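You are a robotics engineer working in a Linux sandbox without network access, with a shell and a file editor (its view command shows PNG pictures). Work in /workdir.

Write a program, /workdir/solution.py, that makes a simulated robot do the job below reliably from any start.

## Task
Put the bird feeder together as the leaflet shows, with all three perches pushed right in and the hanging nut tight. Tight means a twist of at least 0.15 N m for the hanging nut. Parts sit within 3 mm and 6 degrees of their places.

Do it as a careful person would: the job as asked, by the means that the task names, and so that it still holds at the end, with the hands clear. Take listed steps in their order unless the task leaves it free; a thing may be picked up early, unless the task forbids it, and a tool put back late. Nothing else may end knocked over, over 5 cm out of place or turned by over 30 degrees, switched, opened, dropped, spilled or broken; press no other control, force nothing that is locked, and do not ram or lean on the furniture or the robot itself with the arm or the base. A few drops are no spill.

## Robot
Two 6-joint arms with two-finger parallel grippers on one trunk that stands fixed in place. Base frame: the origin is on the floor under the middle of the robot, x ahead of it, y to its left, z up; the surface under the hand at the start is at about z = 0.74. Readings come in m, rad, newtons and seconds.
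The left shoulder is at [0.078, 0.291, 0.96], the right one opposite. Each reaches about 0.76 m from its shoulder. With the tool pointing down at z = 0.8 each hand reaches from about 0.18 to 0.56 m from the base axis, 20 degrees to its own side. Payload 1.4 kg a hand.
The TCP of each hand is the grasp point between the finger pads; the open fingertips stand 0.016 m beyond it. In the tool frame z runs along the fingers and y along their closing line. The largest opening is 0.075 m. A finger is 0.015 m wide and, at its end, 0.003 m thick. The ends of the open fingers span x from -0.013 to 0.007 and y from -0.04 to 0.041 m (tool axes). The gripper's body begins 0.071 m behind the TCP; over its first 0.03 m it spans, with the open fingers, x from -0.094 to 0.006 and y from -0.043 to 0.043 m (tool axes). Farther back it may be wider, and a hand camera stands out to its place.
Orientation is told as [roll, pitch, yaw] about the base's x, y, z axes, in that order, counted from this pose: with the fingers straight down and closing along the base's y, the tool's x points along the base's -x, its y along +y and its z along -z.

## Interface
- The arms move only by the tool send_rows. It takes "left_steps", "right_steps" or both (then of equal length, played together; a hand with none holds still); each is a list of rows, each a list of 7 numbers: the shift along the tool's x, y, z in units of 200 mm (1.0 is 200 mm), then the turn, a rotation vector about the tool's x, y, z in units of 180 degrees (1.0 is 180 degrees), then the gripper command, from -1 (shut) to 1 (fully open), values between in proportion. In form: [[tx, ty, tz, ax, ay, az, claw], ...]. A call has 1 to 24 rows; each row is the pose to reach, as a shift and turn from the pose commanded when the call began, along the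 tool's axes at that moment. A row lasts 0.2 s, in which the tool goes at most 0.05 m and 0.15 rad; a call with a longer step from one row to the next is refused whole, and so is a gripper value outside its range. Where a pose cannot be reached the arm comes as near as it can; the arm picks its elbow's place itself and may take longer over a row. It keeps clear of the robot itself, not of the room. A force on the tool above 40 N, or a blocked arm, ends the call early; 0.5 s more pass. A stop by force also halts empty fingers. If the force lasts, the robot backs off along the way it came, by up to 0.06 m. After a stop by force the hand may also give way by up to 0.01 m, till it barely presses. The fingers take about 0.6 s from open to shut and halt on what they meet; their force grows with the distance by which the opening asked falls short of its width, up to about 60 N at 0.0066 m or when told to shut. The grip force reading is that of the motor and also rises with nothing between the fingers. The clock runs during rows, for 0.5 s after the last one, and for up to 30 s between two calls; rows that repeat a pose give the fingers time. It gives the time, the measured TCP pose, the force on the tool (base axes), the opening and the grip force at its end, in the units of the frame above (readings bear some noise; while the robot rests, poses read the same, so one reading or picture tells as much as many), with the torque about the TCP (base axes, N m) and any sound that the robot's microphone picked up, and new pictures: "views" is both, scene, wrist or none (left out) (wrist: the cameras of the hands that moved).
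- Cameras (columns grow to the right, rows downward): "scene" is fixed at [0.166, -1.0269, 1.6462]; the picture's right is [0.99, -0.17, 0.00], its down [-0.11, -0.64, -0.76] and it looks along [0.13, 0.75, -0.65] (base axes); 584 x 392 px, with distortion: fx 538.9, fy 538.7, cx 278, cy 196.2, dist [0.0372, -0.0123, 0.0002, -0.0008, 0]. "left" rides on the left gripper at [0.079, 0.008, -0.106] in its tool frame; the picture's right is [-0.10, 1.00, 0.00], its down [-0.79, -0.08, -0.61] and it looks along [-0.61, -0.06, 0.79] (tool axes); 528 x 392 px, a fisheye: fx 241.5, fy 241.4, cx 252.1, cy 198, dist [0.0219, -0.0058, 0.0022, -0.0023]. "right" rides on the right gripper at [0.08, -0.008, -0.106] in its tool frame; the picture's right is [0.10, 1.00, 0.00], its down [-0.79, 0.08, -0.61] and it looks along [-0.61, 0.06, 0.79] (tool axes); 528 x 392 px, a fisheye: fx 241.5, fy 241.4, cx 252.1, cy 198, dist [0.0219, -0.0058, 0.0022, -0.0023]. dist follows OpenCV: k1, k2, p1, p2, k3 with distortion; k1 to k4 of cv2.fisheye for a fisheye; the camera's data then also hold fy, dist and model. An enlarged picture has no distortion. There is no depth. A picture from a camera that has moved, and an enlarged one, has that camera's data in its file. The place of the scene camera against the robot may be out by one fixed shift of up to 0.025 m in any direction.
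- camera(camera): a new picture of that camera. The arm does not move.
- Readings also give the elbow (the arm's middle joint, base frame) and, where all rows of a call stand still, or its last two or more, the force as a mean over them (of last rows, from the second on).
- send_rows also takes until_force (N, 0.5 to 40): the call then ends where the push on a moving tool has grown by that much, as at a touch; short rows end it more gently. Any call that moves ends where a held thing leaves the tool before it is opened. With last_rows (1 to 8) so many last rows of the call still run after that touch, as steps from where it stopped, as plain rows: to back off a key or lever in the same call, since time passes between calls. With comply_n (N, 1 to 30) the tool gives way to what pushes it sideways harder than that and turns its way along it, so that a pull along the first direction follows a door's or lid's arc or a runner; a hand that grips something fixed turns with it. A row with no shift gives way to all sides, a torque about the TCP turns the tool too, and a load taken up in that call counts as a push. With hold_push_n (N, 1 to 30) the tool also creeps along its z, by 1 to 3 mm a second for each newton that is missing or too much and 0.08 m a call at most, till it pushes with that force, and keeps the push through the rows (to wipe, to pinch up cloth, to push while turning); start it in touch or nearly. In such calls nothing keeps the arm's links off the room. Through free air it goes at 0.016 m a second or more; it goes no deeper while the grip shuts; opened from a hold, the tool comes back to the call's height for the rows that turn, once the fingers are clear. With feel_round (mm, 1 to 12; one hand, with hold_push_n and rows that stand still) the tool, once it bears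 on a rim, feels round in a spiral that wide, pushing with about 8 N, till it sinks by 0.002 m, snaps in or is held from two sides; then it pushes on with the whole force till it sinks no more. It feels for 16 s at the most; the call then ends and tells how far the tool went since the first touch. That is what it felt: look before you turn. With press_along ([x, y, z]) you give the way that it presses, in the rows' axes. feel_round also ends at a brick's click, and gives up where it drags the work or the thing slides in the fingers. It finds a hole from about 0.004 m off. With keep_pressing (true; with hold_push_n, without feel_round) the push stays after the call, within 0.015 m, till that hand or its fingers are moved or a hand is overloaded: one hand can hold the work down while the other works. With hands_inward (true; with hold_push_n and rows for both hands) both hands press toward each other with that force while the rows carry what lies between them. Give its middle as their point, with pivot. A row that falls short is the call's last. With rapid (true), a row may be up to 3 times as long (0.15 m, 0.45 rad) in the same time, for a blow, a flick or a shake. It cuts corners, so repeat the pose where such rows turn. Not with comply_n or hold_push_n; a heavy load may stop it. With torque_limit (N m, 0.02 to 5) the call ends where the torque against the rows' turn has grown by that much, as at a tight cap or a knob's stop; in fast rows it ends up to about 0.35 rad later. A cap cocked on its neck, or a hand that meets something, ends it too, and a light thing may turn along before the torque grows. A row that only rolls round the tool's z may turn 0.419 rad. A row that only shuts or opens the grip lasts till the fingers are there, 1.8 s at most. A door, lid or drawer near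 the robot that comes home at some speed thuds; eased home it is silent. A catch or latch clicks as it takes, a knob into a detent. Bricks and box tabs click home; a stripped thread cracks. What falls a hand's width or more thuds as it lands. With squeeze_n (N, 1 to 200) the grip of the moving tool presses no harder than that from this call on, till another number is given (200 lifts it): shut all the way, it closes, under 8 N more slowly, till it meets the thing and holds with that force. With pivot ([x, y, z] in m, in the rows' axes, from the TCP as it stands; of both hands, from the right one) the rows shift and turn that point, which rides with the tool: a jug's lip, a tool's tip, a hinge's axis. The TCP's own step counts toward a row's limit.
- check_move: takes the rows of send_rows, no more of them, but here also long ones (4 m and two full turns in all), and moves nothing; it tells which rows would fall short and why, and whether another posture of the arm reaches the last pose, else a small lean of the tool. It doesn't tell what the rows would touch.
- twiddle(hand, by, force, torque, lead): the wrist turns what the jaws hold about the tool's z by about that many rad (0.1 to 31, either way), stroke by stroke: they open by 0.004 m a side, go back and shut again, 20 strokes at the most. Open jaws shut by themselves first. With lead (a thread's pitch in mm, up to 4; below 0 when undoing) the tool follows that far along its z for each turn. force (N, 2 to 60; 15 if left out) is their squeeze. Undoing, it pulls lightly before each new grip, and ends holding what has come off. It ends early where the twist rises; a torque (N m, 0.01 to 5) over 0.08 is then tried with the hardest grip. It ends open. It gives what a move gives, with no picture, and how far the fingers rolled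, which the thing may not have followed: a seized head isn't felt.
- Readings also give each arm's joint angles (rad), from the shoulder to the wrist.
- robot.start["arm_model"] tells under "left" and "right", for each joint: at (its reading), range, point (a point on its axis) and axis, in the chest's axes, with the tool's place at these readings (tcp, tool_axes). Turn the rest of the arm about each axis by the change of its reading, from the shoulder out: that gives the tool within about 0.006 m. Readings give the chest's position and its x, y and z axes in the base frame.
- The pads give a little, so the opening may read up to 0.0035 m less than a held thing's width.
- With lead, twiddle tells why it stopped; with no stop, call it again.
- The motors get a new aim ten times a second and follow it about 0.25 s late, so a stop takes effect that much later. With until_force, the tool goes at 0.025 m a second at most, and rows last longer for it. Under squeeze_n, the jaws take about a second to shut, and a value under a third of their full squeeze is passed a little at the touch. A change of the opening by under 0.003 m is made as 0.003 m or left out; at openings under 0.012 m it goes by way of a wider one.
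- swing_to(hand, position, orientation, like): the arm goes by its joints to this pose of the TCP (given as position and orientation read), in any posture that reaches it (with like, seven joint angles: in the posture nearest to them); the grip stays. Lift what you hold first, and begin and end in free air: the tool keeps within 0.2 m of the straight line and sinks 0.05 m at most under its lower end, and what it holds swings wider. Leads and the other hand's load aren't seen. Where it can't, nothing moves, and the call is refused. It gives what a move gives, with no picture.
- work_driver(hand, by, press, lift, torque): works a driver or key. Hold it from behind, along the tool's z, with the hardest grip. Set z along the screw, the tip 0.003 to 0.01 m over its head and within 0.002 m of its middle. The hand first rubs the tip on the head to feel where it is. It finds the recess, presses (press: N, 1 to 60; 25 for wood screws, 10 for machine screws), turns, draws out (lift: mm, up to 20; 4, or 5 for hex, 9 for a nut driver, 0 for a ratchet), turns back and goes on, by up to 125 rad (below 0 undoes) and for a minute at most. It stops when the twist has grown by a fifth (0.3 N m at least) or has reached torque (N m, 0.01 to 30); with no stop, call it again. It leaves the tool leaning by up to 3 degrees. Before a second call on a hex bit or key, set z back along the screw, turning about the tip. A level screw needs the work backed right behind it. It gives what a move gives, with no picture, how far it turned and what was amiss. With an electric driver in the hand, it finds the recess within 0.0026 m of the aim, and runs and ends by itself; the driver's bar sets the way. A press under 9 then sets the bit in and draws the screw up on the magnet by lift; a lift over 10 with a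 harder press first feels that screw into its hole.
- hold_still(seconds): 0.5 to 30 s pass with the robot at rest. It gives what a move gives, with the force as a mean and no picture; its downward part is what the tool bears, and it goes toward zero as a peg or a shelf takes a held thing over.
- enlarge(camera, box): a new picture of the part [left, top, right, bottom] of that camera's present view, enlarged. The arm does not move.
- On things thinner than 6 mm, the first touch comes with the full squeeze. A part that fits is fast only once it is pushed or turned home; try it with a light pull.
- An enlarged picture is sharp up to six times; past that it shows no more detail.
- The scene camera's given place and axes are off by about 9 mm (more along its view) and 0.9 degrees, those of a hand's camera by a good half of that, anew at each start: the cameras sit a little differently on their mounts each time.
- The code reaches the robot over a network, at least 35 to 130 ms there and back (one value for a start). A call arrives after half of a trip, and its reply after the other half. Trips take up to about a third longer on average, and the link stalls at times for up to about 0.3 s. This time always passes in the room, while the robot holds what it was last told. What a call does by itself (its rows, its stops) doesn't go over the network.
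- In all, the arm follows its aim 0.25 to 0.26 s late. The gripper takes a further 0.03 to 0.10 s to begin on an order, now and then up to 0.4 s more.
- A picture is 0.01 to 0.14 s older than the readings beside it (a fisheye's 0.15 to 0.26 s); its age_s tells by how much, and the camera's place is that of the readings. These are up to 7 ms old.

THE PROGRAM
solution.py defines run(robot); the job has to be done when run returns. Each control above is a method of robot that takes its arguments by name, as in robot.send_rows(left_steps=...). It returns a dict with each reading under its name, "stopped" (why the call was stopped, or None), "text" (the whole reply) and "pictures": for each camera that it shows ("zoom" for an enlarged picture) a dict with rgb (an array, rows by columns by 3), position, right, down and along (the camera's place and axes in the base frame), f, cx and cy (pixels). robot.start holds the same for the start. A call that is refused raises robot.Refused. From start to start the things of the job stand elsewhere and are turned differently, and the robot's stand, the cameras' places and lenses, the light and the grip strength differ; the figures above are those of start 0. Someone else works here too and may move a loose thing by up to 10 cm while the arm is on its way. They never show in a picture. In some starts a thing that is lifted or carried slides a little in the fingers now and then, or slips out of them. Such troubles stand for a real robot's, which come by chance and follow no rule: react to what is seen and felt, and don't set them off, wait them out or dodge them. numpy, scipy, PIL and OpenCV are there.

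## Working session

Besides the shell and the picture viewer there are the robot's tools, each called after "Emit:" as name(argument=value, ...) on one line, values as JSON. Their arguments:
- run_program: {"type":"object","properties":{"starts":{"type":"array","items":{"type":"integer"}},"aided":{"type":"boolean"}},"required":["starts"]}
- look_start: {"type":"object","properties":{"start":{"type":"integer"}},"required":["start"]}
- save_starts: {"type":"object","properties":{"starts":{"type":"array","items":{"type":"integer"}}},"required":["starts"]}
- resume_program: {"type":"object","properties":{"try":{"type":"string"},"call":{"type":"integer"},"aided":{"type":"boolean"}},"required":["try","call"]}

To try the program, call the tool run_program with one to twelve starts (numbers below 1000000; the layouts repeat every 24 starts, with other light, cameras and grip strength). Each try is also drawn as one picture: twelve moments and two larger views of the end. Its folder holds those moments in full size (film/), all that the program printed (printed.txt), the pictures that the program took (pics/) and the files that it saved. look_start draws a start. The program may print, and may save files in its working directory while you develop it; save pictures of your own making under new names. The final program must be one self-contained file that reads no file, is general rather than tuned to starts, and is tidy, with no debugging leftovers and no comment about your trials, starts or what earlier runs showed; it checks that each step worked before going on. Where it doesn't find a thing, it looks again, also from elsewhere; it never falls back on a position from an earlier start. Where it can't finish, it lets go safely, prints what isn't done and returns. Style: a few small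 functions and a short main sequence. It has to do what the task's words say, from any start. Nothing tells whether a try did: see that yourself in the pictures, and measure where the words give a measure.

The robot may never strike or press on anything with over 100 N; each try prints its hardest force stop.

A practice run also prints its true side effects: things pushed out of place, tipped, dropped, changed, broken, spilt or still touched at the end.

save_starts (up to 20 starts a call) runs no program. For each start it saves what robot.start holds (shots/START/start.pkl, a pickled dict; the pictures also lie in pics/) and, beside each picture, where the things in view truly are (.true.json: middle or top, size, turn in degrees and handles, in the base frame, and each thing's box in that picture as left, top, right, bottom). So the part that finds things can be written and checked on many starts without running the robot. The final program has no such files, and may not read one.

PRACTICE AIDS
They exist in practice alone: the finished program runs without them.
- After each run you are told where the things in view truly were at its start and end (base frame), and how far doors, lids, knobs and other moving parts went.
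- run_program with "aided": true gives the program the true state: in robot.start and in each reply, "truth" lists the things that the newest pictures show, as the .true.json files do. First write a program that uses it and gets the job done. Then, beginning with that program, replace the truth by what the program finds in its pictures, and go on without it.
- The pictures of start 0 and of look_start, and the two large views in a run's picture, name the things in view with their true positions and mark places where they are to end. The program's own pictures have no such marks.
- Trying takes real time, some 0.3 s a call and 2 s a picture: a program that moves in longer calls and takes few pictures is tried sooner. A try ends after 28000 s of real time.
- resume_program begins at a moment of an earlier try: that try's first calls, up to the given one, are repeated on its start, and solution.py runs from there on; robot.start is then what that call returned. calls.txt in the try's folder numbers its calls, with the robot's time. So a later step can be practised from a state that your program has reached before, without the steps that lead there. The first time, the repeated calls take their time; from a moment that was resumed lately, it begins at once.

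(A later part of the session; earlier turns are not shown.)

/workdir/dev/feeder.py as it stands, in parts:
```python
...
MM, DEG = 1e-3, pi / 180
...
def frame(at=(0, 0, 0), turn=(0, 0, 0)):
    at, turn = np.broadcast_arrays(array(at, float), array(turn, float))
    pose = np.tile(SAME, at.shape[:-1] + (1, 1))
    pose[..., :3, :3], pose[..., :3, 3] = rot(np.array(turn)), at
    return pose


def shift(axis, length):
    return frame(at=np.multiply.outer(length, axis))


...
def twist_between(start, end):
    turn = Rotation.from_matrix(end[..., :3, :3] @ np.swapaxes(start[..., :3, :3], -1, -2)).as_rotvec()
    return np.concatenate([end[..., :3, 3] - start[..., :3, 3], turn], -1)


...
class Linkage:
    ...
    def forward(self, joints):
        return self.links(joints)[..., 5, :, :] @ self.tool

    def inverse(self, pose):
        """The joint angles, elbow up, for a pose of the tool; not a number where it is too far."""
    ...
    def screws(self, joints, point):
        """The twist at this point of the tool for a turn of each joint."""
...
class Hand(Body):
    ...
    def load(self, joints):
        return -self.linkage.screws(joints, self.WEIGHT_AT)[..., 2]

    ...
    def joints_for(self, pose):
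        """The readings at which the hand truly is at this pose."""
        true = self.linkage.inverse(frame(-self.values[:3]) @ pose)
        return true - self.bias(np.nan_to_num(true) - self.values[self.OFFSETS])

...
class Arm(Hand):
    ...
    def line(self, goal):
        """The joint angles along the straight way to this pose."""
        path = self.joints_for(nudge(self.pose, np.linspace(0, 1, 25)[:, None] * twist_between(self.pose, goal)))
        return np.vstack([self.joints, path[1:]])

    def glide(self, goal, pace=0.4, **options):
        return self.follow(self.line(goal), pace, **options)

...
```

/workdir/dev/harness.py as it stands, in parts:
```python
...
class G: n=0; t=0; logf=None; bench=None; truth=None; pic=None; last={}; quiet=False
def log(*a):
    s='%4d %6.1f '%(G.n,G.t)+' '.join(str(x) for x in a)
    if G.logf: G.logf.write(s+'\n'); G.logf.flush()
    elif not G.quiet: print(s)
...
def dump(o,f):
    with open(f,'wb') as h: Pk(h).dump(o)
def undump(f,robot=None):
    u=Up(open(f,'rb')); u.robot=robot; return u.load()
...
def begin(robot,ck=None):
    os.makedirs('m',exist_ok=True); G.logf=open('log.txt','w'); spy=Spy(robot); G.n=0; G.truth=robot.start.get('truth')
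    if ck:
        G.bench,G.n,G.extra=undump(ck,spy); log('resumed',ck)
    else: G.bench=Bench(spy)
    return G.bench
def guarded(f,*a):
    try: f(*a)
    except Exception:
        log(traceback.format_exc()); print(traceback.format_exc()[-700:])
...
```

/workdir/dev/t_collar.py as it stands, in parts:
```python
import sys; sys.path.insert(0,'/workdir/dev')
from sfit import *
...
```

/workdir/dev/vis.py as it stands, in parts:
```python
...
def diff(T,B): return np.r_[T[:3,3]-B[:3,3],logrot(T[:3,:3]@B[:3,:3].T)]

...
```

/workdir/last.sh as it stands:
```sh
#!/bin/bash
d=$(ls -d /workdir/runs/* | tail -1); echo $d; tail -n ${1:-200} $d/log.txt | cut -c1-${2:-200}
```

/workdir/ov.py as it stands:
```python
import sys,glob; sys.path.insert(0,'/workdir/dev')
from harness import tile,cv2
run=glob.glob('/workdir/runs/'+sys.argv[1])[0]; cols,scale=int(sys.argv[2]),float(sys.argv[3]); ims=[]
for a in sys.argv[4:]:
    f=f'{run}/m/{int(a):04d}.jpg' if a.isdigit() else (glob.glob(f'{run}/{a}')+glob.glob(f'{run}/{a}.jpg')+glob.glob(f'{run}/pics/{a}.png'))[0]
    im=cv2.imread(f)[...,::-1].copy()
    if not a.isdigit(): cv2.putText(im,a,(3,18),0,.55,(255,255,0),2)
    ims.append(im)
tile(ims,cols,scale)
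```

Emit:
resume_program(try="011_start9", call=49)

```text
start 9: the program ran to its end; ended at 157 s after 44 calls; force stops 0; side effects: bf cone is still touched; bf dish is still touched; picture: runs/013_start9/film.png
truly, at the start (base frame, m): feeder dish middle [0.296, 0.043, 0.84], turned 131.0 degrees; seed cone middle [0.241, 0.199, 0.762], turned -175.0 degrees; port collar middle [0.27, 0.307, 0.778], turned 85.0 degrees; perch middle [0.308, -0.151, 0.763], turned -90.0 degrees; perch middle [0.309, -0.211, 0.763], turned -90.0 degrees; perch middle [0.309, -0.271, 0.763], turned -90.0 degrees; seed tube middle [0.372, 0.2, 0.791], turned -163.0 degrees; feeder roof middle [0.461, -0.164, 0.765], turned -109.0 degrees; hanging nut middle [0.42, -0.306, 0.758], turned -112.0 degrees; bird feeder parts board middle [0.376, 0.019, 0.751], turned -90.0 degrees; bird feeder leaflet middle [0.71, 0.114, 0.873], turned -103.0 degrees
truly, at the end (base frame, m): feeder dish middle [0.292, 0.04, 0.841], turned 132.0 degrees; seed cone middle [0.308, 0.054, 0.828], turned 108.0 degrees; port collar middle [0.27, 0.307, 0.778], turned 85.0 degrees; perch middle [0.308, -0.151, 0.763], turned -90.0 degrees; perch middle [0.309, -0.211, 0.763], turned -90.0 degrees; perch middle [0.309, -0.271, 0.763], turned -90.0 degrees; seed tube middle [0.372, 0.2, 0.791], turned -163.0 degrees; feeder roof middle [0.461, -0.164, 0.765], turned -109.0 degrees; hanging nut middle [0.42, -0.306, 0.758], turned -112.0 degrees; bird feeder parts board middle [0.376, 0.019, 0.751], turned -90.0 degrees; bird feeder leaflet middle [0.71, 0.114, 0.873], turned -103.0 degrees
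```

```bash
cd /workdir; ./last.sh
```

```text
/workdir/runs/013_start9
  49    0.0 resumed /workdir/runs/011_start9/ck_survey.pkl
  49    0.0 marks [0.5  0.75 0.55]
  52  107.1 see L cone ok agree 0.85 chi 11.9 size 184 [-3.2 -4.2 -2.4  0.4  0.4  0. ] 0.4s
  54  109.3 see L cone ok agree 0.89 chi 4.2 size 200 [-0.5 -1.  -0.7  0.3  0.2  0.1] 0.4s
  61  119.1 see L cone ok agree 0.88 chi 0.1 size 187 [-0.2  0.5 -0.1  0.1  0.3 -0. ] 0.4s
  61  119.1 gap 0.0363 in hand [ 0.41 -0.01  0.16]
  62  119.1 MARK cone_held call 62
  65  126.7 see L cone ok agree 0.83 chi 23.1 size 199 [ 0.8  0.4  0.3 -0.1  0.7  0. ] 0.2s
  66  126.7 see L dish ok agree 0.95 chi 4.0 size 200 [-0.5 -2.1  2.1 -0.3  0.  -0.1] 0.4s
  66  126.7 rel [  -0.16    0.36  203.5    -0.45    0.09 -139.43] [0.39 0.34 0.78 0.28 0.29 1.09]
  67  129.2 miss [-1.73  0.72 -1.7   0.56  0.3  -0.15]
  68  130.2 miss [-1.35 -0.45 -1.01  0.04  0.01 -0.14]
  69  131.2 miss [-0.4   0.58  0.85  0.24  0.09  0.04]
  70  131.2 see L cone ok agree 0.90 chi 9.3 size 200 [ 0.4  0.2 -0.1 -0.1  0.3  0. ] 0.3s
  71  131.2 see L dish ok agree 0.96 chi 1.9 size 200 [-0.1 -0.2  1.8 -0.   0.  -0. ] 0.4s
  71  131.2 rel [  -0.71   -0.69  185.68   -0.23   -0.11 -139.95] [0.36 0.3  0.7  0.24 0.25 1.08]
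  72  133.2 miss [-0.13 -0.48  1.08 -0.13 -0.13 -0.07]
  73  134.2 miss [ 0.79 -0.27  1.39 -0.21 -0.22  0.13]
  74  135.2 miss [ 0.82 -0.16  0.89 -0.32  0.03  0.12]
  78  140.7 see R cone ok agree 0.69 chi 4.5 size 155 [-2.4  1.1  0.7  0.1 -0.2  0. ] 0.3s
  78  140.7 rel [  -0.71    0.81  186.38    0.49    0.08 -140.12] [0.38 0.37 0.62 0.22 0.22 1.08]
  79  142.2 miss [-0.86  1.67 -0.6   0.29  0.42  0.1 ]
  80  143.2 miss [-0.1  -0.2   0.17 -0.04 -0.04  0.08]
  81  144.2 miss [ 0.21  0.    0.07 -0.04 -0.04  0.08]
  82  144.2 see R cone ok agree 0.56 chi 1.8 size 154 [-0.5  0.2 -0.3  0.1 -0.1 -0. ] 0.3s
  82  144.2 rel [  -0.31    0.27  185.79    0.05    0.11 -140.1 ] [0.42 0.44 0.63 0.21 0.22 1.09]
  82  144.2 MARK cone_over call 82
  83  145.6 0.18 miss [-0.58  1.55 -1.13  0.52  0.26  0.  ] F [ 0.2 -0.1  0.5]
  84  146.6 0.175 miss [-0.68  1.85 -5.54  0.62  0.3  -0.08] F [-1.5 -0.4  4.9]
  86  148.3 0.165 miss [ -5.05   1.26 -14.32   0.36   2.67   0.08] F [-3.  -1.8  9.5]
  87  150.3 0.15 miss [ -6.36   1.06 -25.98   1.03   4.26   0.18] F [-4.4  0.3 19.5]
  88  153.1 0.12 miss [  1.17 -12.4   21.45  -2.42  -1.7   -1.76] F [ 2.   2.4 10.7]
  89  154.9 0.09 miss [ -4.46 -15.44  -5.02  -2.85   1.56  -2.46] F [ 2.7  5.3 14. ]
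  90  156.4   reply send_rows None ["left hand out of reach, approached as far as the arm can: row 4 (row 4: the arm would meet the robot's body; short by 0.006 m and 0.017 rad)"]
  90  156.4 0.06 miss [ -9.33 -12.97 -31.83  -3.02   4.97  -2.24] F [ 0.6  7.8 20.2]
  93  156.4 MARK cone_low call 93
```

```bash
cd /workdir; python3 ov.py 013_start9 3 0.9 over side side175 70 71 82
```

```text
(no output)
```

View /workdir/pics/m.png

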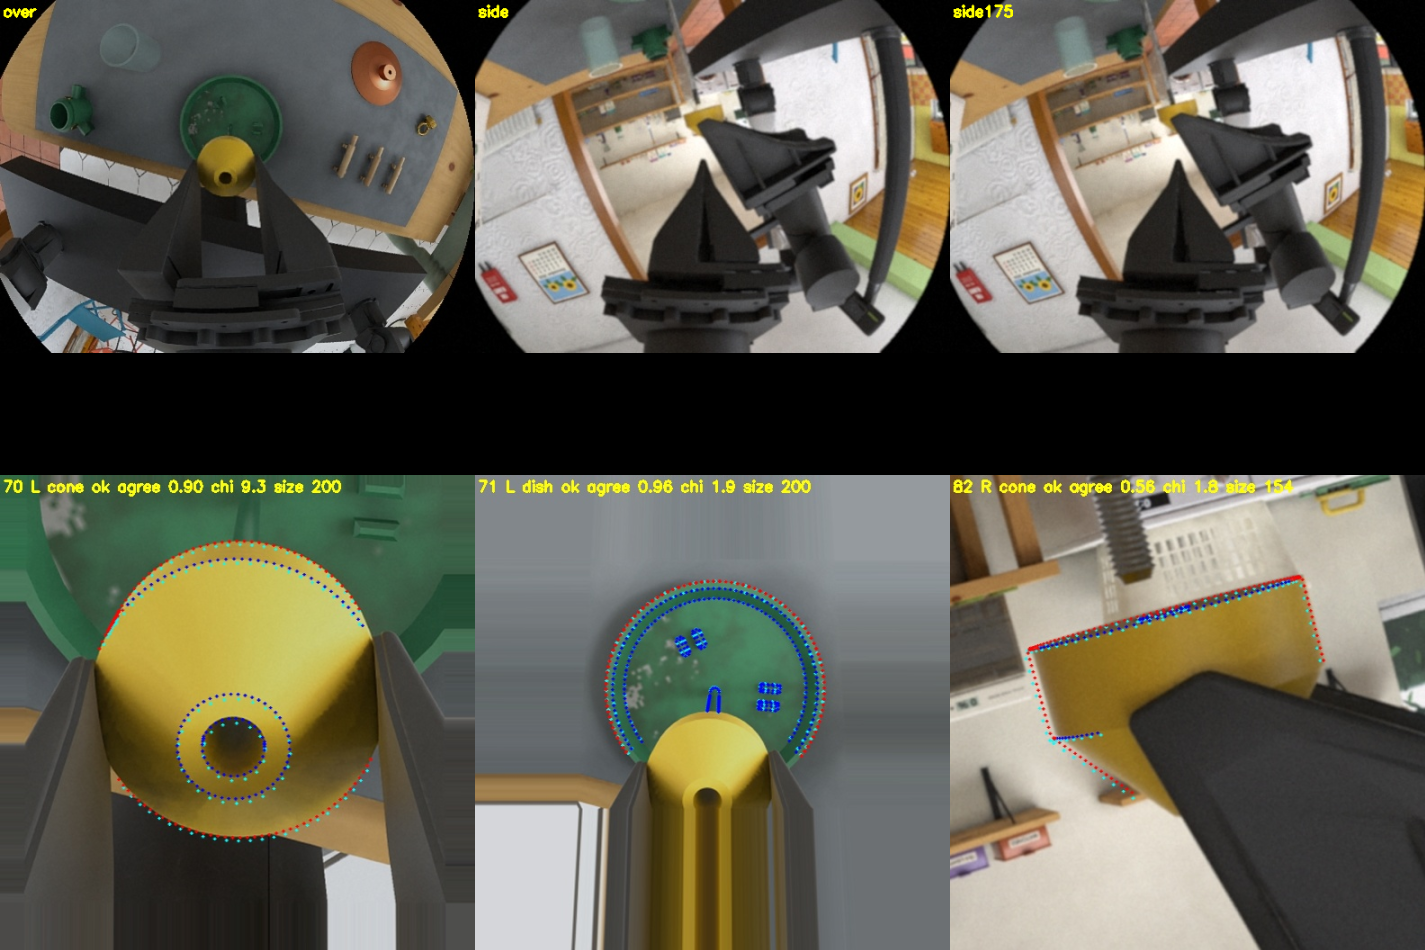

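```bash
cd /workdir; cat > solution.py <<'E'
import sys; sys.path.insert(0,'/workdir/dev')
from harness import *
U=np.repeat([1e3,1/DEG],3)
def go(b):
    arm=b.left; rng=np.random.default_rng(0); rec=[]
    home=shift(Z,.025)@arm.pose; arm.glide(home)
    cmd=np.zeros(6)
    old=arm.send
    def send(aims,*a,**k):
        a0,q0=arm.aim,arm.joints; r=old(aims,*a,**k); rec.append((a0,q0,aims[-1],arm.joints,len(aims),G.t,arm.force,array(G.reply['left_wrist_torque']),array(G.reply['left_joint angles']))); return r
    arm.send=send
    for k in range(30):
        goal=frame(rng.normal(0,.003,3))@home
        for i in range(3):
            tj=arm.joints_for(goal); d=tj-arm.joints; arm.glide(goal); log(i,'want',d*1e3,'jmiss',(tj-arm.joints)*1e3,'miss',twist_between(arm.pose,goal)[:3]*1e3)
    pickle.dump(rec,open('rec.pkl','wb'))
def run(robot):
    b=begin(robot,'/workdir/runs/013_start9/ck_cone_over.pkl'); guarded(go,b)
E
```

```text
(no output)
```

Emit:
resume_program(try="013_start9", call=82)

```text
start 9: the program ran to its end; ended at 238 s after 91 calls; force stops 0; side effects: none; picture: runs/014_start9/film.png
truly, at the start (base frame, m): feeder dish middle [0.296, 0.043, 0.84], turned 131.0 degrees; seed cone middle [0.241, 0.199, 0.762], turned -175.0 degrees; port collar middle [0.27, 0.307, 0.778], turned 85.0 degrees; perch middle [0.308, -0.151, 0.763], turned -90.0 degrees; perch middle [0.309, -0.211, 0.763], turned -90.0 degrees; perch middle [0.309, -0.271, 0.763], turned -90.0 degrees; seed tube middle [0.372, 0.2, 0.791], turned -163.0 degrees; feeder roof middle [0.461, -0.164, 0.765], turned -109.0 degrees; hanging nut middle [0.42, -0.306, 0.758], turned -112.0 degrees; bird feeder parts board middle [0.376, 0.019, 0.751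], turned -90.0 degrees; bird feeder leaflet middle [0.71, 0.114, 0.873], turned -103.0 degrees
truly, at the end (base frame, m): feeder dish middle [0.296, 0.043, 0.84], turned 131.0 degrees; seed cone middle [0.333, 0.083, 0.778], turned -166.0 degrees; port collar middle [0.27, 0.307, 0.778], turned 85.0 degrees; perch middle [0.308, -0.151, 0.763], turned -90.0 degrees; perch middle [0.309, -0.211, 0.763], turned -90.0 degrees; perch middle [0.309, -0.271, 0.763], turned -90.0 degrees; seed tube middle [0.372, 0.2, 0.791], turned -163.0 degrees; feeder roof middle [0.461, -0.164, 0.765], turned -109.0 degrees; hanging nut middle [0.42, -0.306, 0.758], turned -112.0 degrees; bird feeder parts board middle [0.376, 0.019, 0.751], turned -90.0 degrees; bird feeder leaflet middle [0.71, 0.114, 0.873], turned -103.0 degrees
```

```bash
cd /workdir; ./last.sh 45
```

```text
/workdir/runs/014_start9
 129  192.8 0 want [ 10.48 -11.85  -6.72  24.97   0.82  11.76] jmiss [ 6.37  3.5  -6.5  -4.54 -0.59  9.84] miss [-0.57 -3.51  0.61]
 130  193.8 1 want [ 6.37  3.51 -6.49 -4.53 -0.57  9.85] jmiss [-1.51  3.27 -4.52  0.39  0.32 -4.63] miss [ 0.99 -0.81  0.16]
 131  194.8 2 want [-1.51  3.28 -4.52  0.39  0.33 -4.62] jmiss [ 0.47  3.35 -5.    5.96  0.77 -3.25] miss [-0.01 -0.21  0.21]
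 132  195.8 0 want [-15.93  15.96  -1.02 -15.36  -0.02 -20.26] jmiss [-6.17 11.06  0.88 -0.81 -0.99 -2.95] miss [ 1.63  0.96 -3.91]
 133  196.8 1 want [-6.17 11.06  0.88 -0.8  -0.98 -2.95] jmiss [-4.55  4.29 -0.19 10.78 -0.6  -3.28] miss [ 0.04  2.76 -1.63]
 134  197.9 2 want [-4.55  4.3  -0.19 10.79 -0.6  -3.28] jmiss [ 1.91 -0.4  -1.23  8.48 -1.43 -1.15] miss [-1.44  0.67  0.14]
 135  198.9 0 want [32.02 -1.59 -3.45 20.47 -0.03 30.11] jmiss [  7.4    0.69  -3.36 -11.3    0.4   11.05] miss [-0.46 -4.23  0.81]
 136  199.9 1 want [  7.4    0.7   -3.35 -11.29   0.41  11.05] jmiss [ 0.25 -5.7   0.22 -1.79  0.34 -3.69] miss [ 0.11 -0.43  1.77]
 137  200.9 2 want [ 0.25 -5.7   0.23 -1.78  0.35 -3.69] jmiss [-0.31 -5.95  3.01  0.5  -0.29 -3.91] miss [-0.36  0.67  1.03]
 138  202.0 0 want [ -1.4  -10.38  11.05  -3.39  -0.33  -5.04] jmiss [ 2.15 -8.3  10.48 -3.14  0.71  1.75] miss [-1.42  1.26 -0.07]
 139  203.0 1 want [ 2.14 -8.3  10.48 -3.14  0.71  1.75] jmiss [-0.28 -3.77  6.32 -4.02 -1.3  -0.76] miss [-0.41  0.46 -0.58]
 140  204.1 2 want [-0.28 -3.77  6.32 -4.02 -1.3  -0.76] jmiss [-0.51 -4.3   4.46 -3.93  0.54 -1.56] miss [0.08 0.26 0.25]
 141  205.1 0 want [ -9.6   22.2  -14.77 -13.96   0.14 -11.  ] jmiss [ -2.61  19.64 -13.34   6.26   2.62  -3.96] miss [ 2.14 -1.39 -2.7 ]
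 142  206.1 1 want [ -2.61  19.65 -13.34   6.26   2.63  -3.96] jmiss [-1.63 -1.84 -5.05  1.93  0.06  1.92] miss [ 0.74 -0.23  1.88]
 143  207.1 2 want [-1.63 -1.84 -5.05  1.93  0.07  1.92] jmiss [-0.54 -1.22 -0.56  0.52 -0.58  1.06] miss [0.04 0.06 0.45]
 144  208.1 0 want [  8.44  -7.87 -21.02  30.22  -0.19  10.38] jmiss [ 3.18 -6.25  1.54 -0.2   0.42  1.72] miss [-1.05 -0.3   1.61]
 145  209.1 1 want [ 3.18 -6.25  1.54 -0.2   0.43  1.72] jmiss [ 3.07 -4.93  0.32 -1.35  0.35  1.33] miss [-0.75 -0.8   1.52]
 146  210.1 2 want [ 3.07 -4.93  0.32 -1.35  0.35  1.33] jmiss [-1.82 -0.59  1.83  5.92  1.41  0.14] miss [-0.17  1.99 -0.3 ]
 147  211.1 0 want [ -7.86 -15.61  43.9  -22.75   1.15  -6.12] jmiss [-2.49  1.23  4.46  7.2   1.72 -3.79] miss [-0.32  2.76 -1.6 ]
 148  212.2 1 want [-2.49  1.23  4.46  7.21  1.73 -3.79] jmiss [ 0.11  2.05 -5.23  7.18  0.94  5.96] miss [-0.15  0.47  0.67]
 149  213.2 2 want [ 0.11  2.05 -5.23  7.18  0.94  5.96] jmiss [-0.41 -0.79  0.06 -8.58 -0.21  2.84] miss [ 0.91 -1.51  0.3 ]
 150  214.2 0 want [-21.58  -1.29  -9.89  -4.15  -1.21 -19.13] jmiss [ -1.4    0.62 -12.22   3.31   0.07   0.3 ] miss [ 1.4  -1.57  2.99]
 151  215.2 1 want [ -1.4    0.62 -12.22   3.32   0.08   0.3 ] jmiss [-0.56 -0.82  4.69 -7.21 -0.39  0.49] miss [ 0.32 -0.38 -0.95]
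 152  216.3 2 want [-0.56 -0.82  4.7  -7.2  -0.39  0.49] jmiss [-0.56  1.36  4.49 -0.99  0.5  -1.16] miss [-0.17  0.71 -1.62]
 153  217.3 0 want [35.73 -3.8  10.    9.03  2.14 36.5 ] jmiss [ 7.04 -0.06  8.82 -4.85 -0.69 11.59] miss [-2.53 -0.46 -2.36]
 154  218.3 1 want [ 7.04 -0.05  8.82 -4.85 -0.68 11.59] jmiss [-1.66  0.93  4.09 -2.98 -0.63 -5.96] miss [ 0.31  0.24 -1.43]
 155  219.3 2 want [-1.66  0.93  4.09 -2.98 -0.63 -5.96] jmiss [-1.58  0.37 -7.95  4.48 -0.94 -7.27] miss [ 0.79 -0.85  1.81]
 156  220.3 0 want [-24.57  22.24 -47.99  15.94  -1.93 -31.14] jmiss [ -5.83  11.51 -13.28   0.71  -1.6   -5.92] miss [ 2.94 -1.87 -0.35]
 157  221.4 1 want [ -5.83  11.51 -13.28   0.71  -1.59  -5.92] jmiss [ 0.24  2.65 -4.15  0.08 -1.7  -0.17] miss [ 0.2  -1.16  0.06]
 158  222.4 2 want [ 0.24  2.65 -4.14  0.08 -1.7  -0.17] jmiss [ 0.42  0.05 -0.57  1.22 -1.51  0.57] miss [-0.38 -0.16 -0.05]
 159  223.4 0 want [ 19.26 -10.36  22.63  -6.12  -0.68  20.14] jmiss [  8.5  -10.06  19.31   0.5    3.74   9.8 ] miss [-4.16  2.83 -1.64]
 160  224.4 1 want [  8.5  -10.06  19.31   0.5    3.74   9.8 ] jmiss [-4.14 -6.5  -0.42  1.65  0.79 -7.38] miss [1.07 1.04 2.2 ]
 161  225.4 2 want [-4.14 -6.5  -0.42  1.65  0.79 -7.38] jmiss [-2.31 -2.87 -0.88 -4.11  0.59 -6.31] miss [ 1.24 -0.66  1.22]
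 162  226.4 0 want [-25.19 -23.56  32.98 -23.67  -0.42 -30.06] jmiss [-5.54  6.02 -2.75 -1.41  0.53 -5.84] miss [ 2.08  0.06 -1.13]
 163  227.4 1 want [-5.54  6.02 -2.75 -1.4   0.54 -5.84] jmiss [ 3.67  5.08 -1.65  4.58  1.06  2.75] miss [-1.07 -0.35 -1.19]
 164  228.4 2 want [ 3.67  5.08 -1.65  4.58  1.06  2.75] jmiss [ 0.82  4.75 -2.07 -3.93  0.17  0.41] miss [ 0.52 -1.54 -0.91]
 165  229.5 0 want [ 16.91  26.85 -13.47 -10.17   0.9   17.12] jmiss [ 3.18 -0.16 -1.47 -5.12  0.18  5.06] miss [-0.18 -1.91  0.49]
 166  230.5 1 want [ 3.18 -0.16 -1.47 -5.12  0.19  5.06] jmiss [-0.2   1.11 -3.7   0.72 -0.39  5.03] miss [ 0.27 -0.51  0.55]
 167  231.5 2 want [-0.2   1.11 -3.7   0.72 -0.39  5.03] jmiss [ 1.3  -0.29 -1.26 -1.67  0.58  0.35] miss [ 0.04 -0.91  0.46]
 168  232.5 0 want [  2.14 -14.8   -3.66  15.56   0.61   1.22] jmiss [ 1.39 -3.76 -1.84  4.57  0.77  1.  ] miss [-0.6   0.29  1.65]
 169  233.5 1 want [ 1.39 -3.76 -1.84  4.57  0.77  1.  ] jmiss [ 0.37 -4.6  -0.45  1.67  0.6  -0.61] miss [-0.2   0.19  1.57]
 170  234.5 2 want [ 0.37 -4.6  -0.45  1.67  0.6  -0.61] jmiss [ 0.38 -3.67  3.97 -5.19  0.45  0.91] miss [-0.   -0.21  0.18]
 171  235.6 0 want [-14.23  22.73 -41.24   9.28  -0.2  -14.25] jmiss [-7.06 13.96 -2.83  2.06 -0.4  -9.99] miss [ 2.25  0.61 -3.88]
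 172  236.6 1 want [-7.06 13.96 -2.83  2.07 -0.4  -9.99] jmiss [ 2.43 -1.78  4.83 -3.84 -1.71  2.11] miss [-1.03 -0.46 -0.84]
 173  237.6 2 want [ 2.43 -1.78  4.83 -3.84 -1.71  2.11] jmiss [ 1.97  0.67  2.54 -0.2   0.67  2.72] miss [-0.72  0.04 -0.88]
```

```bash
cd /workdir; cat > dev/t_fric.py <<'E'
import sys; sys.path.insert(0,'/workdir/dev')
from harness import *
import matplotlib; matplotlib.use('Agg'); import matplotlib.pyplot as plt
b,_,_=undump('/workdir/runs/013_start9/ck_cone_over.pkl'); L=b.left.linkage
rec=pickle.load(open('/workdir/runs/014_start9/rec.pkl','rb'))
C=L.forward(rec[0][0]); cmd=[L.inverse(C)]; q=[rec[0][1]]; tau=[np.zeros(6)]; rq=[]
for a0,q0,a1,q1,n,t,f,tq,ja in rec:
    C=C@inv(L.forward(a0))@L.forward(a1); cmd.append(L.inverse(C)); q.append(q1); tau.append(L.screws(q1,np.zeros(3))@np.r_[f,tq]); rq.append(ja[[0,1,3,4,5,6]])
cmd,q,tau,rq=map(array,(cmd,q,tau,rq)); print(q.mean(0),(q[1:]-rq).std(0)*1e3)
fig,ax=plt.subplots(6,2,figsize=(16,12),gridspec_kw=dict(width_ratios=[4,1]))
for j in range(6):
    ax[j,0].plot((cmd[:,j]-q[:,j])*1e3,'.-',label='cmd-q'); ax[j,0].plot(np.r_[0,np.diff(q[:,j])]*1e3,'.',label='dq'); ax[j,0].grid()
    ax[j,1].plot((cmd[1:,j]-q[1:,j])*1e3,np.diff(q[:,j])*1e3,'.'); ax[j,1].grid()
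ax[0,0].legend(); plt.tight_layout(); plt.savefig('/workdir/pics/m.png',dpi=80)
E
python3 dev/t_fric.py; grep -n reply runs/014_start9/log.txt | head
```

```text
Traceback (most recent call last):
  File "/workdir/dev/t_fric.py", line 3, in <module>
    import matplotlib; matplotlib.use('Agg'); import matplotlib.pyplot as plt
    ^^^^^^^^^^^^^^^^^
ModuleNotFoundError: No module named 'matplotlib'
```

```bash
cd /workdir; cat > dev/plot.py <<'E'
import numpy as np, cv2
COL=[(200,0,0),(0,0,220),(0,150,0),(200,120,0),(150,0,150),(0,150,150)]
def plot(series,w=900,h=160,title='',line=True):
    im=np.full((h,w,3),255,np.uint8); S=[(np.arange(len(s)),np.array(s)) if not isinstance(s,tuple) else tuple(map(np.array,s)) for s in series]
    X=np.concatenate([s[0] for s in S]);Y=np.concatenate([s[1] for s in S]); x0,x1,y0,y1=X.min(),X.max(),Y.min(),Y.max()
    fx=lambda x:(40+(x-x0)/(x1-x0+1e-12)*(w-50)); fy=lambda y:(h-14-(y-y0)/(y1-y0+1e-12)*(h-22))
    def ticks(a,b,n):
        st=10**np.floor(np.log10((b-a)/n+1e-12)); st*=min(k for k in(1,2,5,10) if (b-a)/(st*k)<=n); return np.arange(np.ceil(a/st),b/st)*st
    for t in ticks(y0,y1,7): cv2.line(im,(40,int(fy(t))),(w,int(fy(t))),(120,)*3 if t==0 else (215,)*3); cv2.putText(im,'%g'%t,(1,int(fy(t))+4),0,.35,(0,0,0))
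    for t in ticks(x0,x1,w//70): cv2.line(im,(int(fx(t)),0),(int(fx(t)),h-12),(120,)*3 if t==0 else (215,)*3); cv2.putText(im,'%g'%t,(int(fx(t))-8,h-2),0,.35,(0,0,0))
    for (x,y),c in zip(S,COL):
        P=np.c_[fx(x),fy(y)].astype(np.int32)
        if line: cv2.polylines(im,[P],False,c,1,cv2.LINE_AA)
        for p in P: cv2.circle(im,tuple(p.tolist()),2,c,-1)
    cv2.putText(im,title,(45,12),0,.45,(0,0,0)); return im
def save(rows,out='/workdir/pics/m.png'): cv2.imwrite(out,np.vstack([np.hstack(r) for r in rows])[...,::-1])
E
sed -i '/matplotlib/c\from plot import *' dev/t_fric.py; sed -i '/^fig,ax/,$d' dev/t_fric.py; cat >> dev/t_fric.py <<'E'
save([[plot([(cmd[:,j]-q[:,j])*1e3,np.r_[0,np.diff(q[:,j])]*1e3],1000,title='J%d cmd-q (red), dq (blue)'%(j+1)),plot([((cmd[1:,j]-q[1:,j])*1e3,np.diff(q[:,j])*1e3)],350,line=False)] for j in range(6)])
E
python3 dev/t_fric.py
```

```text
[ 1.06  0.2   1.66  1.27  1.84 -1.66] [0.69 0.9  1.13 1.14 0.61 1.  ]
```

View /workdir/pics/m.png

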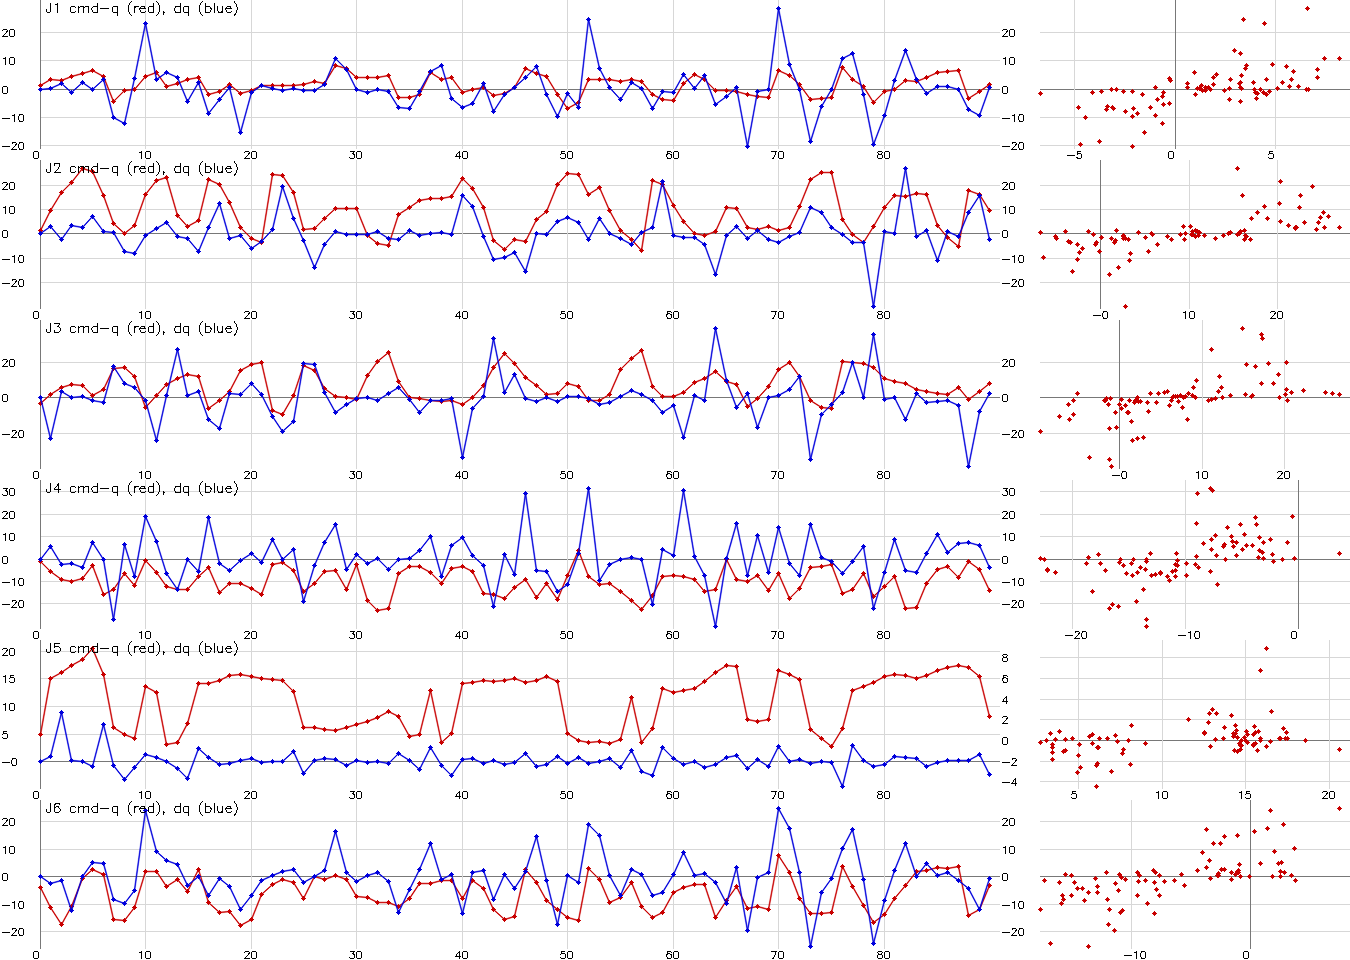

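```bash
cd /workdir; cat > solution.py <<'E'
import sys; sys.path.insert(0,'/workdir/dev')
from harness import *
def go(b):
    arm=b.left; rng=np.random.default_rng(0); rec={}
    arm.glide(shift(Z,.04)@arm.pose); base=arm.aim.copy()
    def play(offs,name):
        arm.send([base+o for o in offs],loaded=True); rec.setdefault(name,[]).append((offs[-1],arm.joints-base,G.t))
    for k in list(range(1,13))+list(range(12,-13,-1))+list(range(-12,1)): play([np.full(6,k*.003)]*2,'stair')
    D=array([5,14,14,9,6,9])*1e-3
    for rep in range(8):
        c=rng.normal(0,.01,6); s=rng.choice([-1,1],6)
        play([c+s*D*a*(-1)**(i//2) for i,a in enumerate(np.linspace(1.8,.5,22))]+[c,c],'dither2')
    for rep in range(8):
        c=rng.normal(0,.01,6); s=rng.choice([-1,1],6)
        play([c+s*D*a*(-1)**i for i,a in enumerate(np.linspace(2.5,.5,22))]+[c,c],'dither1')
    for rep in range(12):
        c=rng.normal(0,.01,6); s=(-1)**rep
        play([c-s*.04*a+s*D for a in np.r_[1,1,1,np.linspace(1,0,10),0,0]],'ramp')
    print(G.reply['left_position'],G.reply['left_orientation'])
    pickle.dump(rec,open('rec.pkl','wb'))
def run(robot):
    b=begin(robot,'/workdir/runs/013_start9/ck_cone_over.pkl'); guarded(go,b)
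E
cat > dev/t_fric2.py <<'E'
import sys; sys.path.insert(0,'/workdir/dev')
from harness import *
from plot import *
rec=pickle.load(open(sorted(glob.glob('/workdir/runs/*/rec.pkl'))[-1],'rb'))
R={k:(array([x[0] for x in v])*1e3,array([x[1] for x in v])*1e3) for k,v in rec.items()}
c,q=R['stair']; P=[plot([(c[:,j],q[:,j])],420,330,title='J%d'%(j+1)) for j in range(6)]; save([P[:3],P[3:]])
for k in R:
    if k!='stair':
        c,q=R[k]; e=c-q
        if k=='ramp': print(k,e[::2].mean(0),e[1::2].mean(0),'sd',e[::2].std(0),e[1::2].std(0))
        else: print(k,e.mean(0),'sd',e.std(0))
E
```

```text
(no output)
```

Emit:
resume_program(try="013_start9", call=82)

```text
start 9: the program ran to its end; ended at 246 s after 61 calls; force stops 0; side effects: none; picture: runs/015_start9/film.png
truly, at the start (base frame, m): feeder dish middle [0.296, 0.043, 0.84], turned 131.0 degrees; seed cone middle [0.241, 0.199, 0.762], turned -175.0 degrees; port collar middle [0.27, 0.307, 0.778], turned 85.0 degrees; perch middle [0.308, -0.151, 0.763], turned -90.0 degrees; perch middle [0.309, -0.211, 0.763], turned -90.0 degrees; perch middle [0.309, -0.271, 0.763], turned -90.0 degrees; seed tube middle [0.372, 0.2, 0.791], turned -163.0 degrees; feeder roof middle [0.461, -0.164, 0.765], turned -109.0 degrees; hanging nut middle [0.42, -0.306, 0.758], turned -112.0 degrees; bird feeder parts board middle [0.376, 0.019, 0.751], turned -90.0 degrees; bird feeder leaflet middle [0.71, 0.114, 0.873], turned -103.0 degrees
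truly, at the end (base frame, m): feeder dish middle [0.296, 0.043, 0.84], turned 131.0 degrees; seed cone middle [0.333, 0.083, 0.778], turned -166.0 degrees; port collar middle [0.27, 0.307, 0.778], turned 85.0 degrees; perch middle [0.308, -0.151, 0.763], turned -90.0 degrees; perch middle [0.309, -0.211, 0.763], turned -90.0 degrees; perch middle [0.309, -0.271, 0.763], turned -90.0 degrees; seed tube middle [0.372, 0.2, 0.791], turned -163.0 degrees; feeder roof middle [0.461, -0.164, 0.765], turned -109.0 degrees; hanging nut middle [0.42, -0.306, 0.758], turned -112.0 degrees; bird feeder parts board middle [0.376, 0.019, 0.751], turned -90.0 degrees; bird feeder leaflet middle [0.71, 0.114, 0.873], turned -103.0 degrees
me,[]).append((offs[-1],arm.joints-base,G.t))
    ~~~~~~~~^^^^^^^^^^^^^^^^^^^^^^^^^^^^^^^^^^^^
  File "/workdir/dev/feeder.py", line 711, in send
    reply = self.bench.note(self.bench.robot.send_rows(**{self.side + "_steps": rows.tolist()}, **options))
                            ~~~~~~~~~~~~~~~~~~~~~~~~~~^^^^^^^^^^^^^^^^^^^^^^^^^^^^^^^^^^^^^^^^^^^^^^^^^^^^
  File "/workdir/dev/harness.py", line 19, in call
    try: r=f(**k)
           ~^^^^^
           ~~~~~~~~~~~~^^
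Refused: row 2 steps farther than a row can; nothing moved
```

```bash
cd /workdir; python3 dev/t_fric2.py; ./last.sh
```

```text
/workdir/runs/015_start9
  82    0.0 resumed /workdir/runs/013_start9/ck_cone_over.pkl
 142  245.6 REFUSED send_rows row 2 steps farther than a row can; nothing moved
 142  245.6 Traceback (most recent call last):
  File "/workdir/dev/harness.py", line 79, in guarded
    try: f(*a)
         ~^^^^
  File "solution.py", line 15, in go
    play([c+s*D*a*(-1)**i for i,a in enumerate(np.linspace(2.5,.5,22))]+[c,c],'dither1')
    ~~~~^^^^^^^^^^^^^^^^^^^^^^^^^^^^^^^^^^^^^^^^^^^^^^^^^^^^^^^^^^^^^^^^^^^^^^^^^^^^^^^^
  File "solution.py", line 7, in play
    arm.send([base+o for o in offs],loaded=True); rec.setdefault(name,[]).append((offs[-1],arm.joints-base,G.t))
    ~~~~~~~~^^^^^^^^^^^^^^^^^^^^^^^^^^^^^^^^^^^^
  File "/workdir/dev/feeder.py", line 711, in send
    reply = self.bench.note(self.bench.robot.send_rows(**{self.side + "_steps": rows.tolist()}, **options))
                            ~~~~~~~~~~~~~~~~~~~~~~~~~~^^^^^^^^^^^^^^^^^^^^^^^^^^^^^^^^^^^^^^^^^^^^^^^^^^^^
  File "/workdir/dev/harness.py", line 19, in call
    try: r=f(**k)
           ~^^^^^
           ~~~~~~~~~~~~^^
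Refused: row 2 steps farther than a row can; nothing moved
Traceback (most recent call last):
  File "/workdir/dev/t_fric2.py", line 5, in <module>
    R={k:(array([x[0] for x in v])*1e3,array([x[1] for x in v])*1e3) for k,v in rec.items()}
                                                                                ^^^^^^^^^
AttributeError: 'list' object has no attribute 'items'
```

```bash
cd /workdir; sed -i 's/for i,a in enumerate(np.linspace(2.5,.5,22))\]+\[c,c\],.dither1.)/for i,a in enumerate(np.linspace(2.,.5,22))]+[c,c],"dither1")/; s/c=rng.normal(0,.01,6); s=rng.choice(\[-1,1\],6)/c=rng.normal(0,.006,6); s=rng.choice([-1,1])*array([1,1,1,1,1,-1])/' solution.py; head -95 runs/015_start9/calls.txt | tail -18
```

```text
78 140.9 s enlarge
79 142.2 s send_rows
80 143.2 s send_rows
81 144.2 s send_rows
82 144.6 s enlarge
83 146.4 s send_rows
84 147.4 s send_rows
85 148.4 s send_rows
86 149.5 s send_rows
87 150.5 s send_rows
88 151.5 s send_rows
89 152.6 s send_rows
90 153.6 s send_rows
91 154.6 s send_rows
92 155.6 s send_rows
93 156.6 s send_rows
94 157.6 s send_rows
95 158.6 s send_rows
```

Emit:
resume_program(try="013_start9", call=82)

```text
start 9: the program ran to its end; ended at 240 s after 60 calls; force stops 0; side effects: none; picture: runs/016_start9/film.png
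truly, at the start (base frame, m): feeder dish middle [0.296, 0.043, 0.84], turned 131.0 degrees; seed cone middle [0.241, 0.199, 0.762], turned -175.0 degrees; port collar middle [0.27, 0.307, 0.778], turned 85.0 degrees; perch middle [0.308, -0.151, 0.763], turned -90.0 degrees; perch middle [0.309, -0.211, 0.763], turned -90.0 degrees; perch middle [0.309, -0.271, 0.763], turned -90.0 degrees; seed tube middle [0.372, 0.2, 0.791], turned -163.0 degrees; feeder roof middle [0.461, -0.164, 0.765], turned -109.0 degrees; hanging nut middle [0.42, -0.306, 0.758], turned -112.0 degrees; bird feeder parts board middle [0.376, 0.019, 0.751], turned -90.0 degrees; bird feeder leaflet middle [0.71, 0.114, 0.873], turned -103.0 degrees
truly, at the end (base frame, m): feeder dish middle [0.296, 0.043, 0.84], turned 131.0 degrees; seed cone middle [0.333, 0.083, 0.778], turned -166.0 degrees; port collar middle [0.27, 0.307, 0.778], turned 85.0 degrees; perch middle [0.308, -0.151, 0.763], turned -90.0 degrees; perch middle [0.309, -0.211, 0.763], turned -90.0 degrees; perch middle [0.309, -0.271, 0.763], turned -90.0 degrees; seed tube middle [0.372, 0.2, 0.791], turned -163.0 degrees; feeder roof middle [0.461, -0.164, 0.765], turned -109.0 degrees; hanging nut middle [0.42, -0.306, 0.758], turned -112.0 degrees; bird feeder parts board middle [0.376, 0.019, 0.751], turned -90.0 degrees; bird feeder leaflet middle [0.71, 0.114, 0.873], turned -103.0 degrees
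me,[]).append((offs[-1],arm.joints-base,G.t))
    ~~~~~~~~^^^^^^^^^^^^^^^^^^^^^^^^^^^^^^^^^^^^
  File "/workdir/dev/feeder.py", line 711, in send
    reply = self.bench.note(self.bench.robot.send_rows(**{self.side + "_steps": rows.tolist()}, **options))
                            ~~~~~~~~~~~~~~~~~~~~~~~~~~^^^^^^^^^^^^^^^^^^^^^^^^^^^^^^^^^^^^^^^^^^^^^^^^^^^^
  File "/workdir/dev/harness.py", line 19, in call
    try: r=f(**k)
           ~^^^^^
           ~~~~~~~~~~~~^^
Refused: row 2 steps farther than a row can; nothing moved
```

```bash
cd /workdir; python3 dev/t_fric2.py; ./last.sh 5
```

```text
/workdir/runs/016_start9
           ~~~~~~~~~~~~^^
Refused: row 2 steps farther than a row can; nothing moved
Traceback (most recent call last):
  File "/workdir/dev/t_fric2.py", line 5, in <module>
    R={k:(array([x[0] for x in v])*1e3,array([x[1] for x in v])*1e3) for k,v in rec.items()}
                                                                                ^^^^^^^^^
AttributeError: 'list' object has no attribute 'items'
```

```bash
cd /workdir; sed -i 's/array(\[1,1,1,1,1,-1\])/array([1,1,1,-1,1,1])*np.sign(arm.linkage.axes[:,1]+.5)/; s/rec.setdefault(name,\[\]).append((offs\[-1\],arm.joints-base,G.t))/rec.setdefault(name,[]).append((offs[-1],arm.joints-base,G.t)); pickle.dump(rec,open("rec.pkl","wb"))/' solution.py; sed -i 's/^    arm.glide(shift(Z,.04)@arm.pose); base/    log(b.robot.start["left_finger_gap"],b.robot.start["text"][-300:]); arm.glide(shift(Z,.04)@arm.pose); log(arm.gap); base/' solution.py
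```

```text
(no output)
```

Emit:
resume_program(try="013_start9", call=82)

```text
start 9: the program ran to its end; ended at 327 s after 79 calls; force stops 0; side effects: none; picture: runs/017_start9/film.png
truly, at the start (base frame, m): feeder dish middle [0.296, 0.043, 0.84], turned 131.0 degrees; seed cone middle [0.241, 0.199, 0.762], turned -175.0 degrees; port collar middle [0.27, 0.307, 0.778], turned 85.0 degrees; perch middle [0.308, -0.151, 0.763], turned -90.0 degrees; perch middle [0.309, -0.211, 0.763], turned -90.0 degrees; perch middle [0.309, -0.271, 0.763], turned -90.0 degrees; seed tube middle [0.372, 0.2, 0.791], turned -163.0 degrees; feeder roof middle [0.461, -0.164, 0.765], turned -109.0 degrees; hanging nut middle [0.42, -0.306, 0.758], turned -112.0 degrees; bird feeder parts board middle [0.376, 0.019, 0.751], turned -90.0 degrees; bird feeder leaflet middle [0.71, 0.114, 0.873], turned -103.0 degrees
truly, at the end (base frame, m): feeder dish middle [0.296, 0.043, 0.84], turned 131.0 degrees; seed cone middle [0.333, 0.083, 0.778], turned -166.0 degrees; port collar middle [0.27, 0.307, 0.778], turned 85.0 degrees; perch middle [0.308, -0.151, 0.763], turned -90.0 degrees; perch middle [0.309, -0.211, 0.763], turned -90.0 degrees; perch middle [0.309, -0.271, 0.763], turned -90.0 degrees; seed tube middle [0.372, 0.2, 0.791], turned -163.0 degrees; feeder roof middle [0.461, -0.164, 0.765], turned -109.0 degrees; hanging nut middle [0.42, -0.306, 0.758], turned -112.0 degrees; bird feeder parts board middle [0.376, 0.019, 0.751], turned -90.0 degrees; bird feeder leaflet middle [0.71, 0.114, 0.873], turned -103.0 degrees
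[0.2924, 0.0548, 1.0048] [-0.009, 0.267, -2.718]
```

```bash
cd /workdir; python3 dev/t_fric2.py; ./last.sh 15
```

```text
dither2 [ 2.42 10.27  8.13 -9.    7.92 -4.49] sd [1.03 1.8  2.82 2.33 0.76 3.13]
dither1 [  1.33   9.85  11.85 -11.68   7.43  -6.36] sd [1.1  1.24 2.83 1.61 0.65 2.09]
ramp [ 5.04 20.87 16.76 -5.32 16.1   0.24] [ -2.36  -1.46   7.29 -17.12   0.01 -13.39] sd [1.8  2.81 3.34 4.37 2.15 3.86] [1.67 2.04 1.79 2.57 1.92 2.28]
/workdir/runs/017_start9
  82    0.0 resumed /workdir/runs/013_start9/ck_cone_over.pkl
  82    0.0 0.0 5.48 times; it has an f, cx and cy of its own
  83  146.4 0.0
```

View /workdir/pics/m.png

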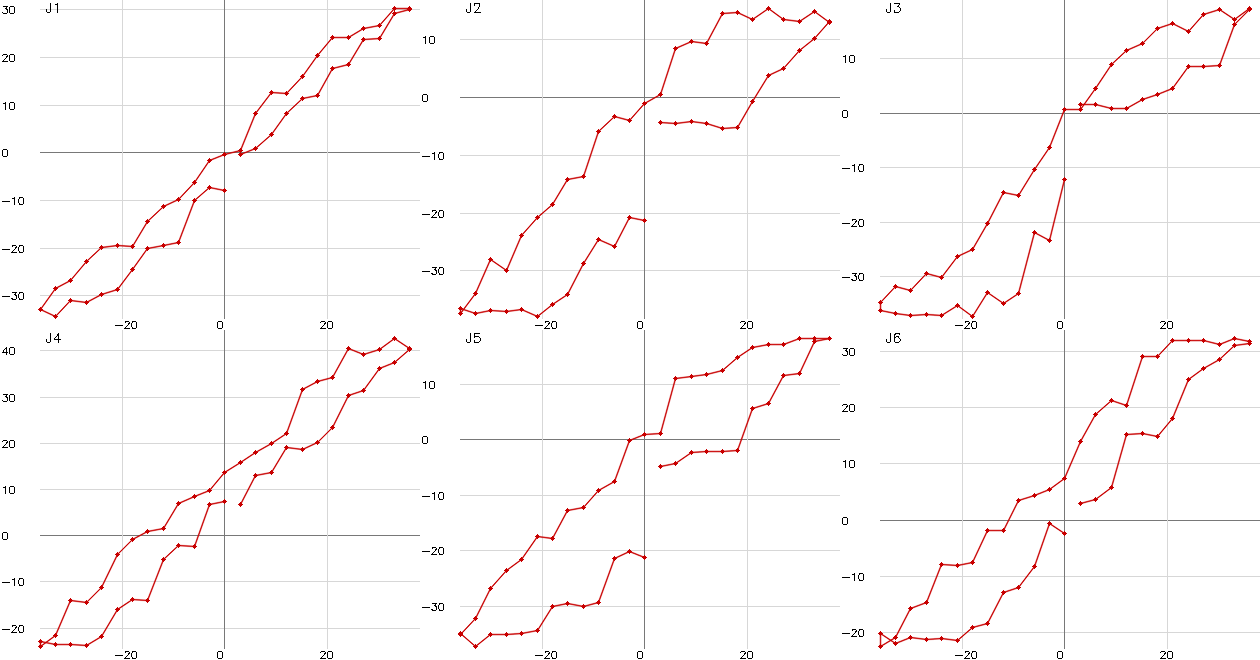

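```bash
cd /workdir; diff <(head -83 runs/013_start9/calls.txt) <(head -83 runs/017_start9/calls.txt) | head; sed -n 48,70p runs/017_start9/calls.txt
```

```text
82,83c82,83
< 82 144.3 s enlarge
< 83 145.6 s send_rows
---
> 82 144.6 s enlarge
> 83 146.4 s send_rows
48 99.7 s enlarge
49 101.8 s enlarge
50 103.5 s send_rows
51 107.1 s send_rows
52 107.2 s enlarge
53 109.3 s send_rows
54 109.4 s enlarge
55 111.3 s send_rows
56 112.3 s send_rows
57 113.3 s send_rows
58 114.3 s send_rows
59 117.3 s send_rows
60 119.1 s send_rows
61 119.3 s enlarge
62 119.8 s camera
63 125.1 s send_rows
64 126.7 s send_rows
65 126.8 s enlarge
66 127.1 s enlarge
67 129.2 s send_rows
68 130.2 s send_rows
69 131.2 s send_rows
70 131.3 s enlarge
```

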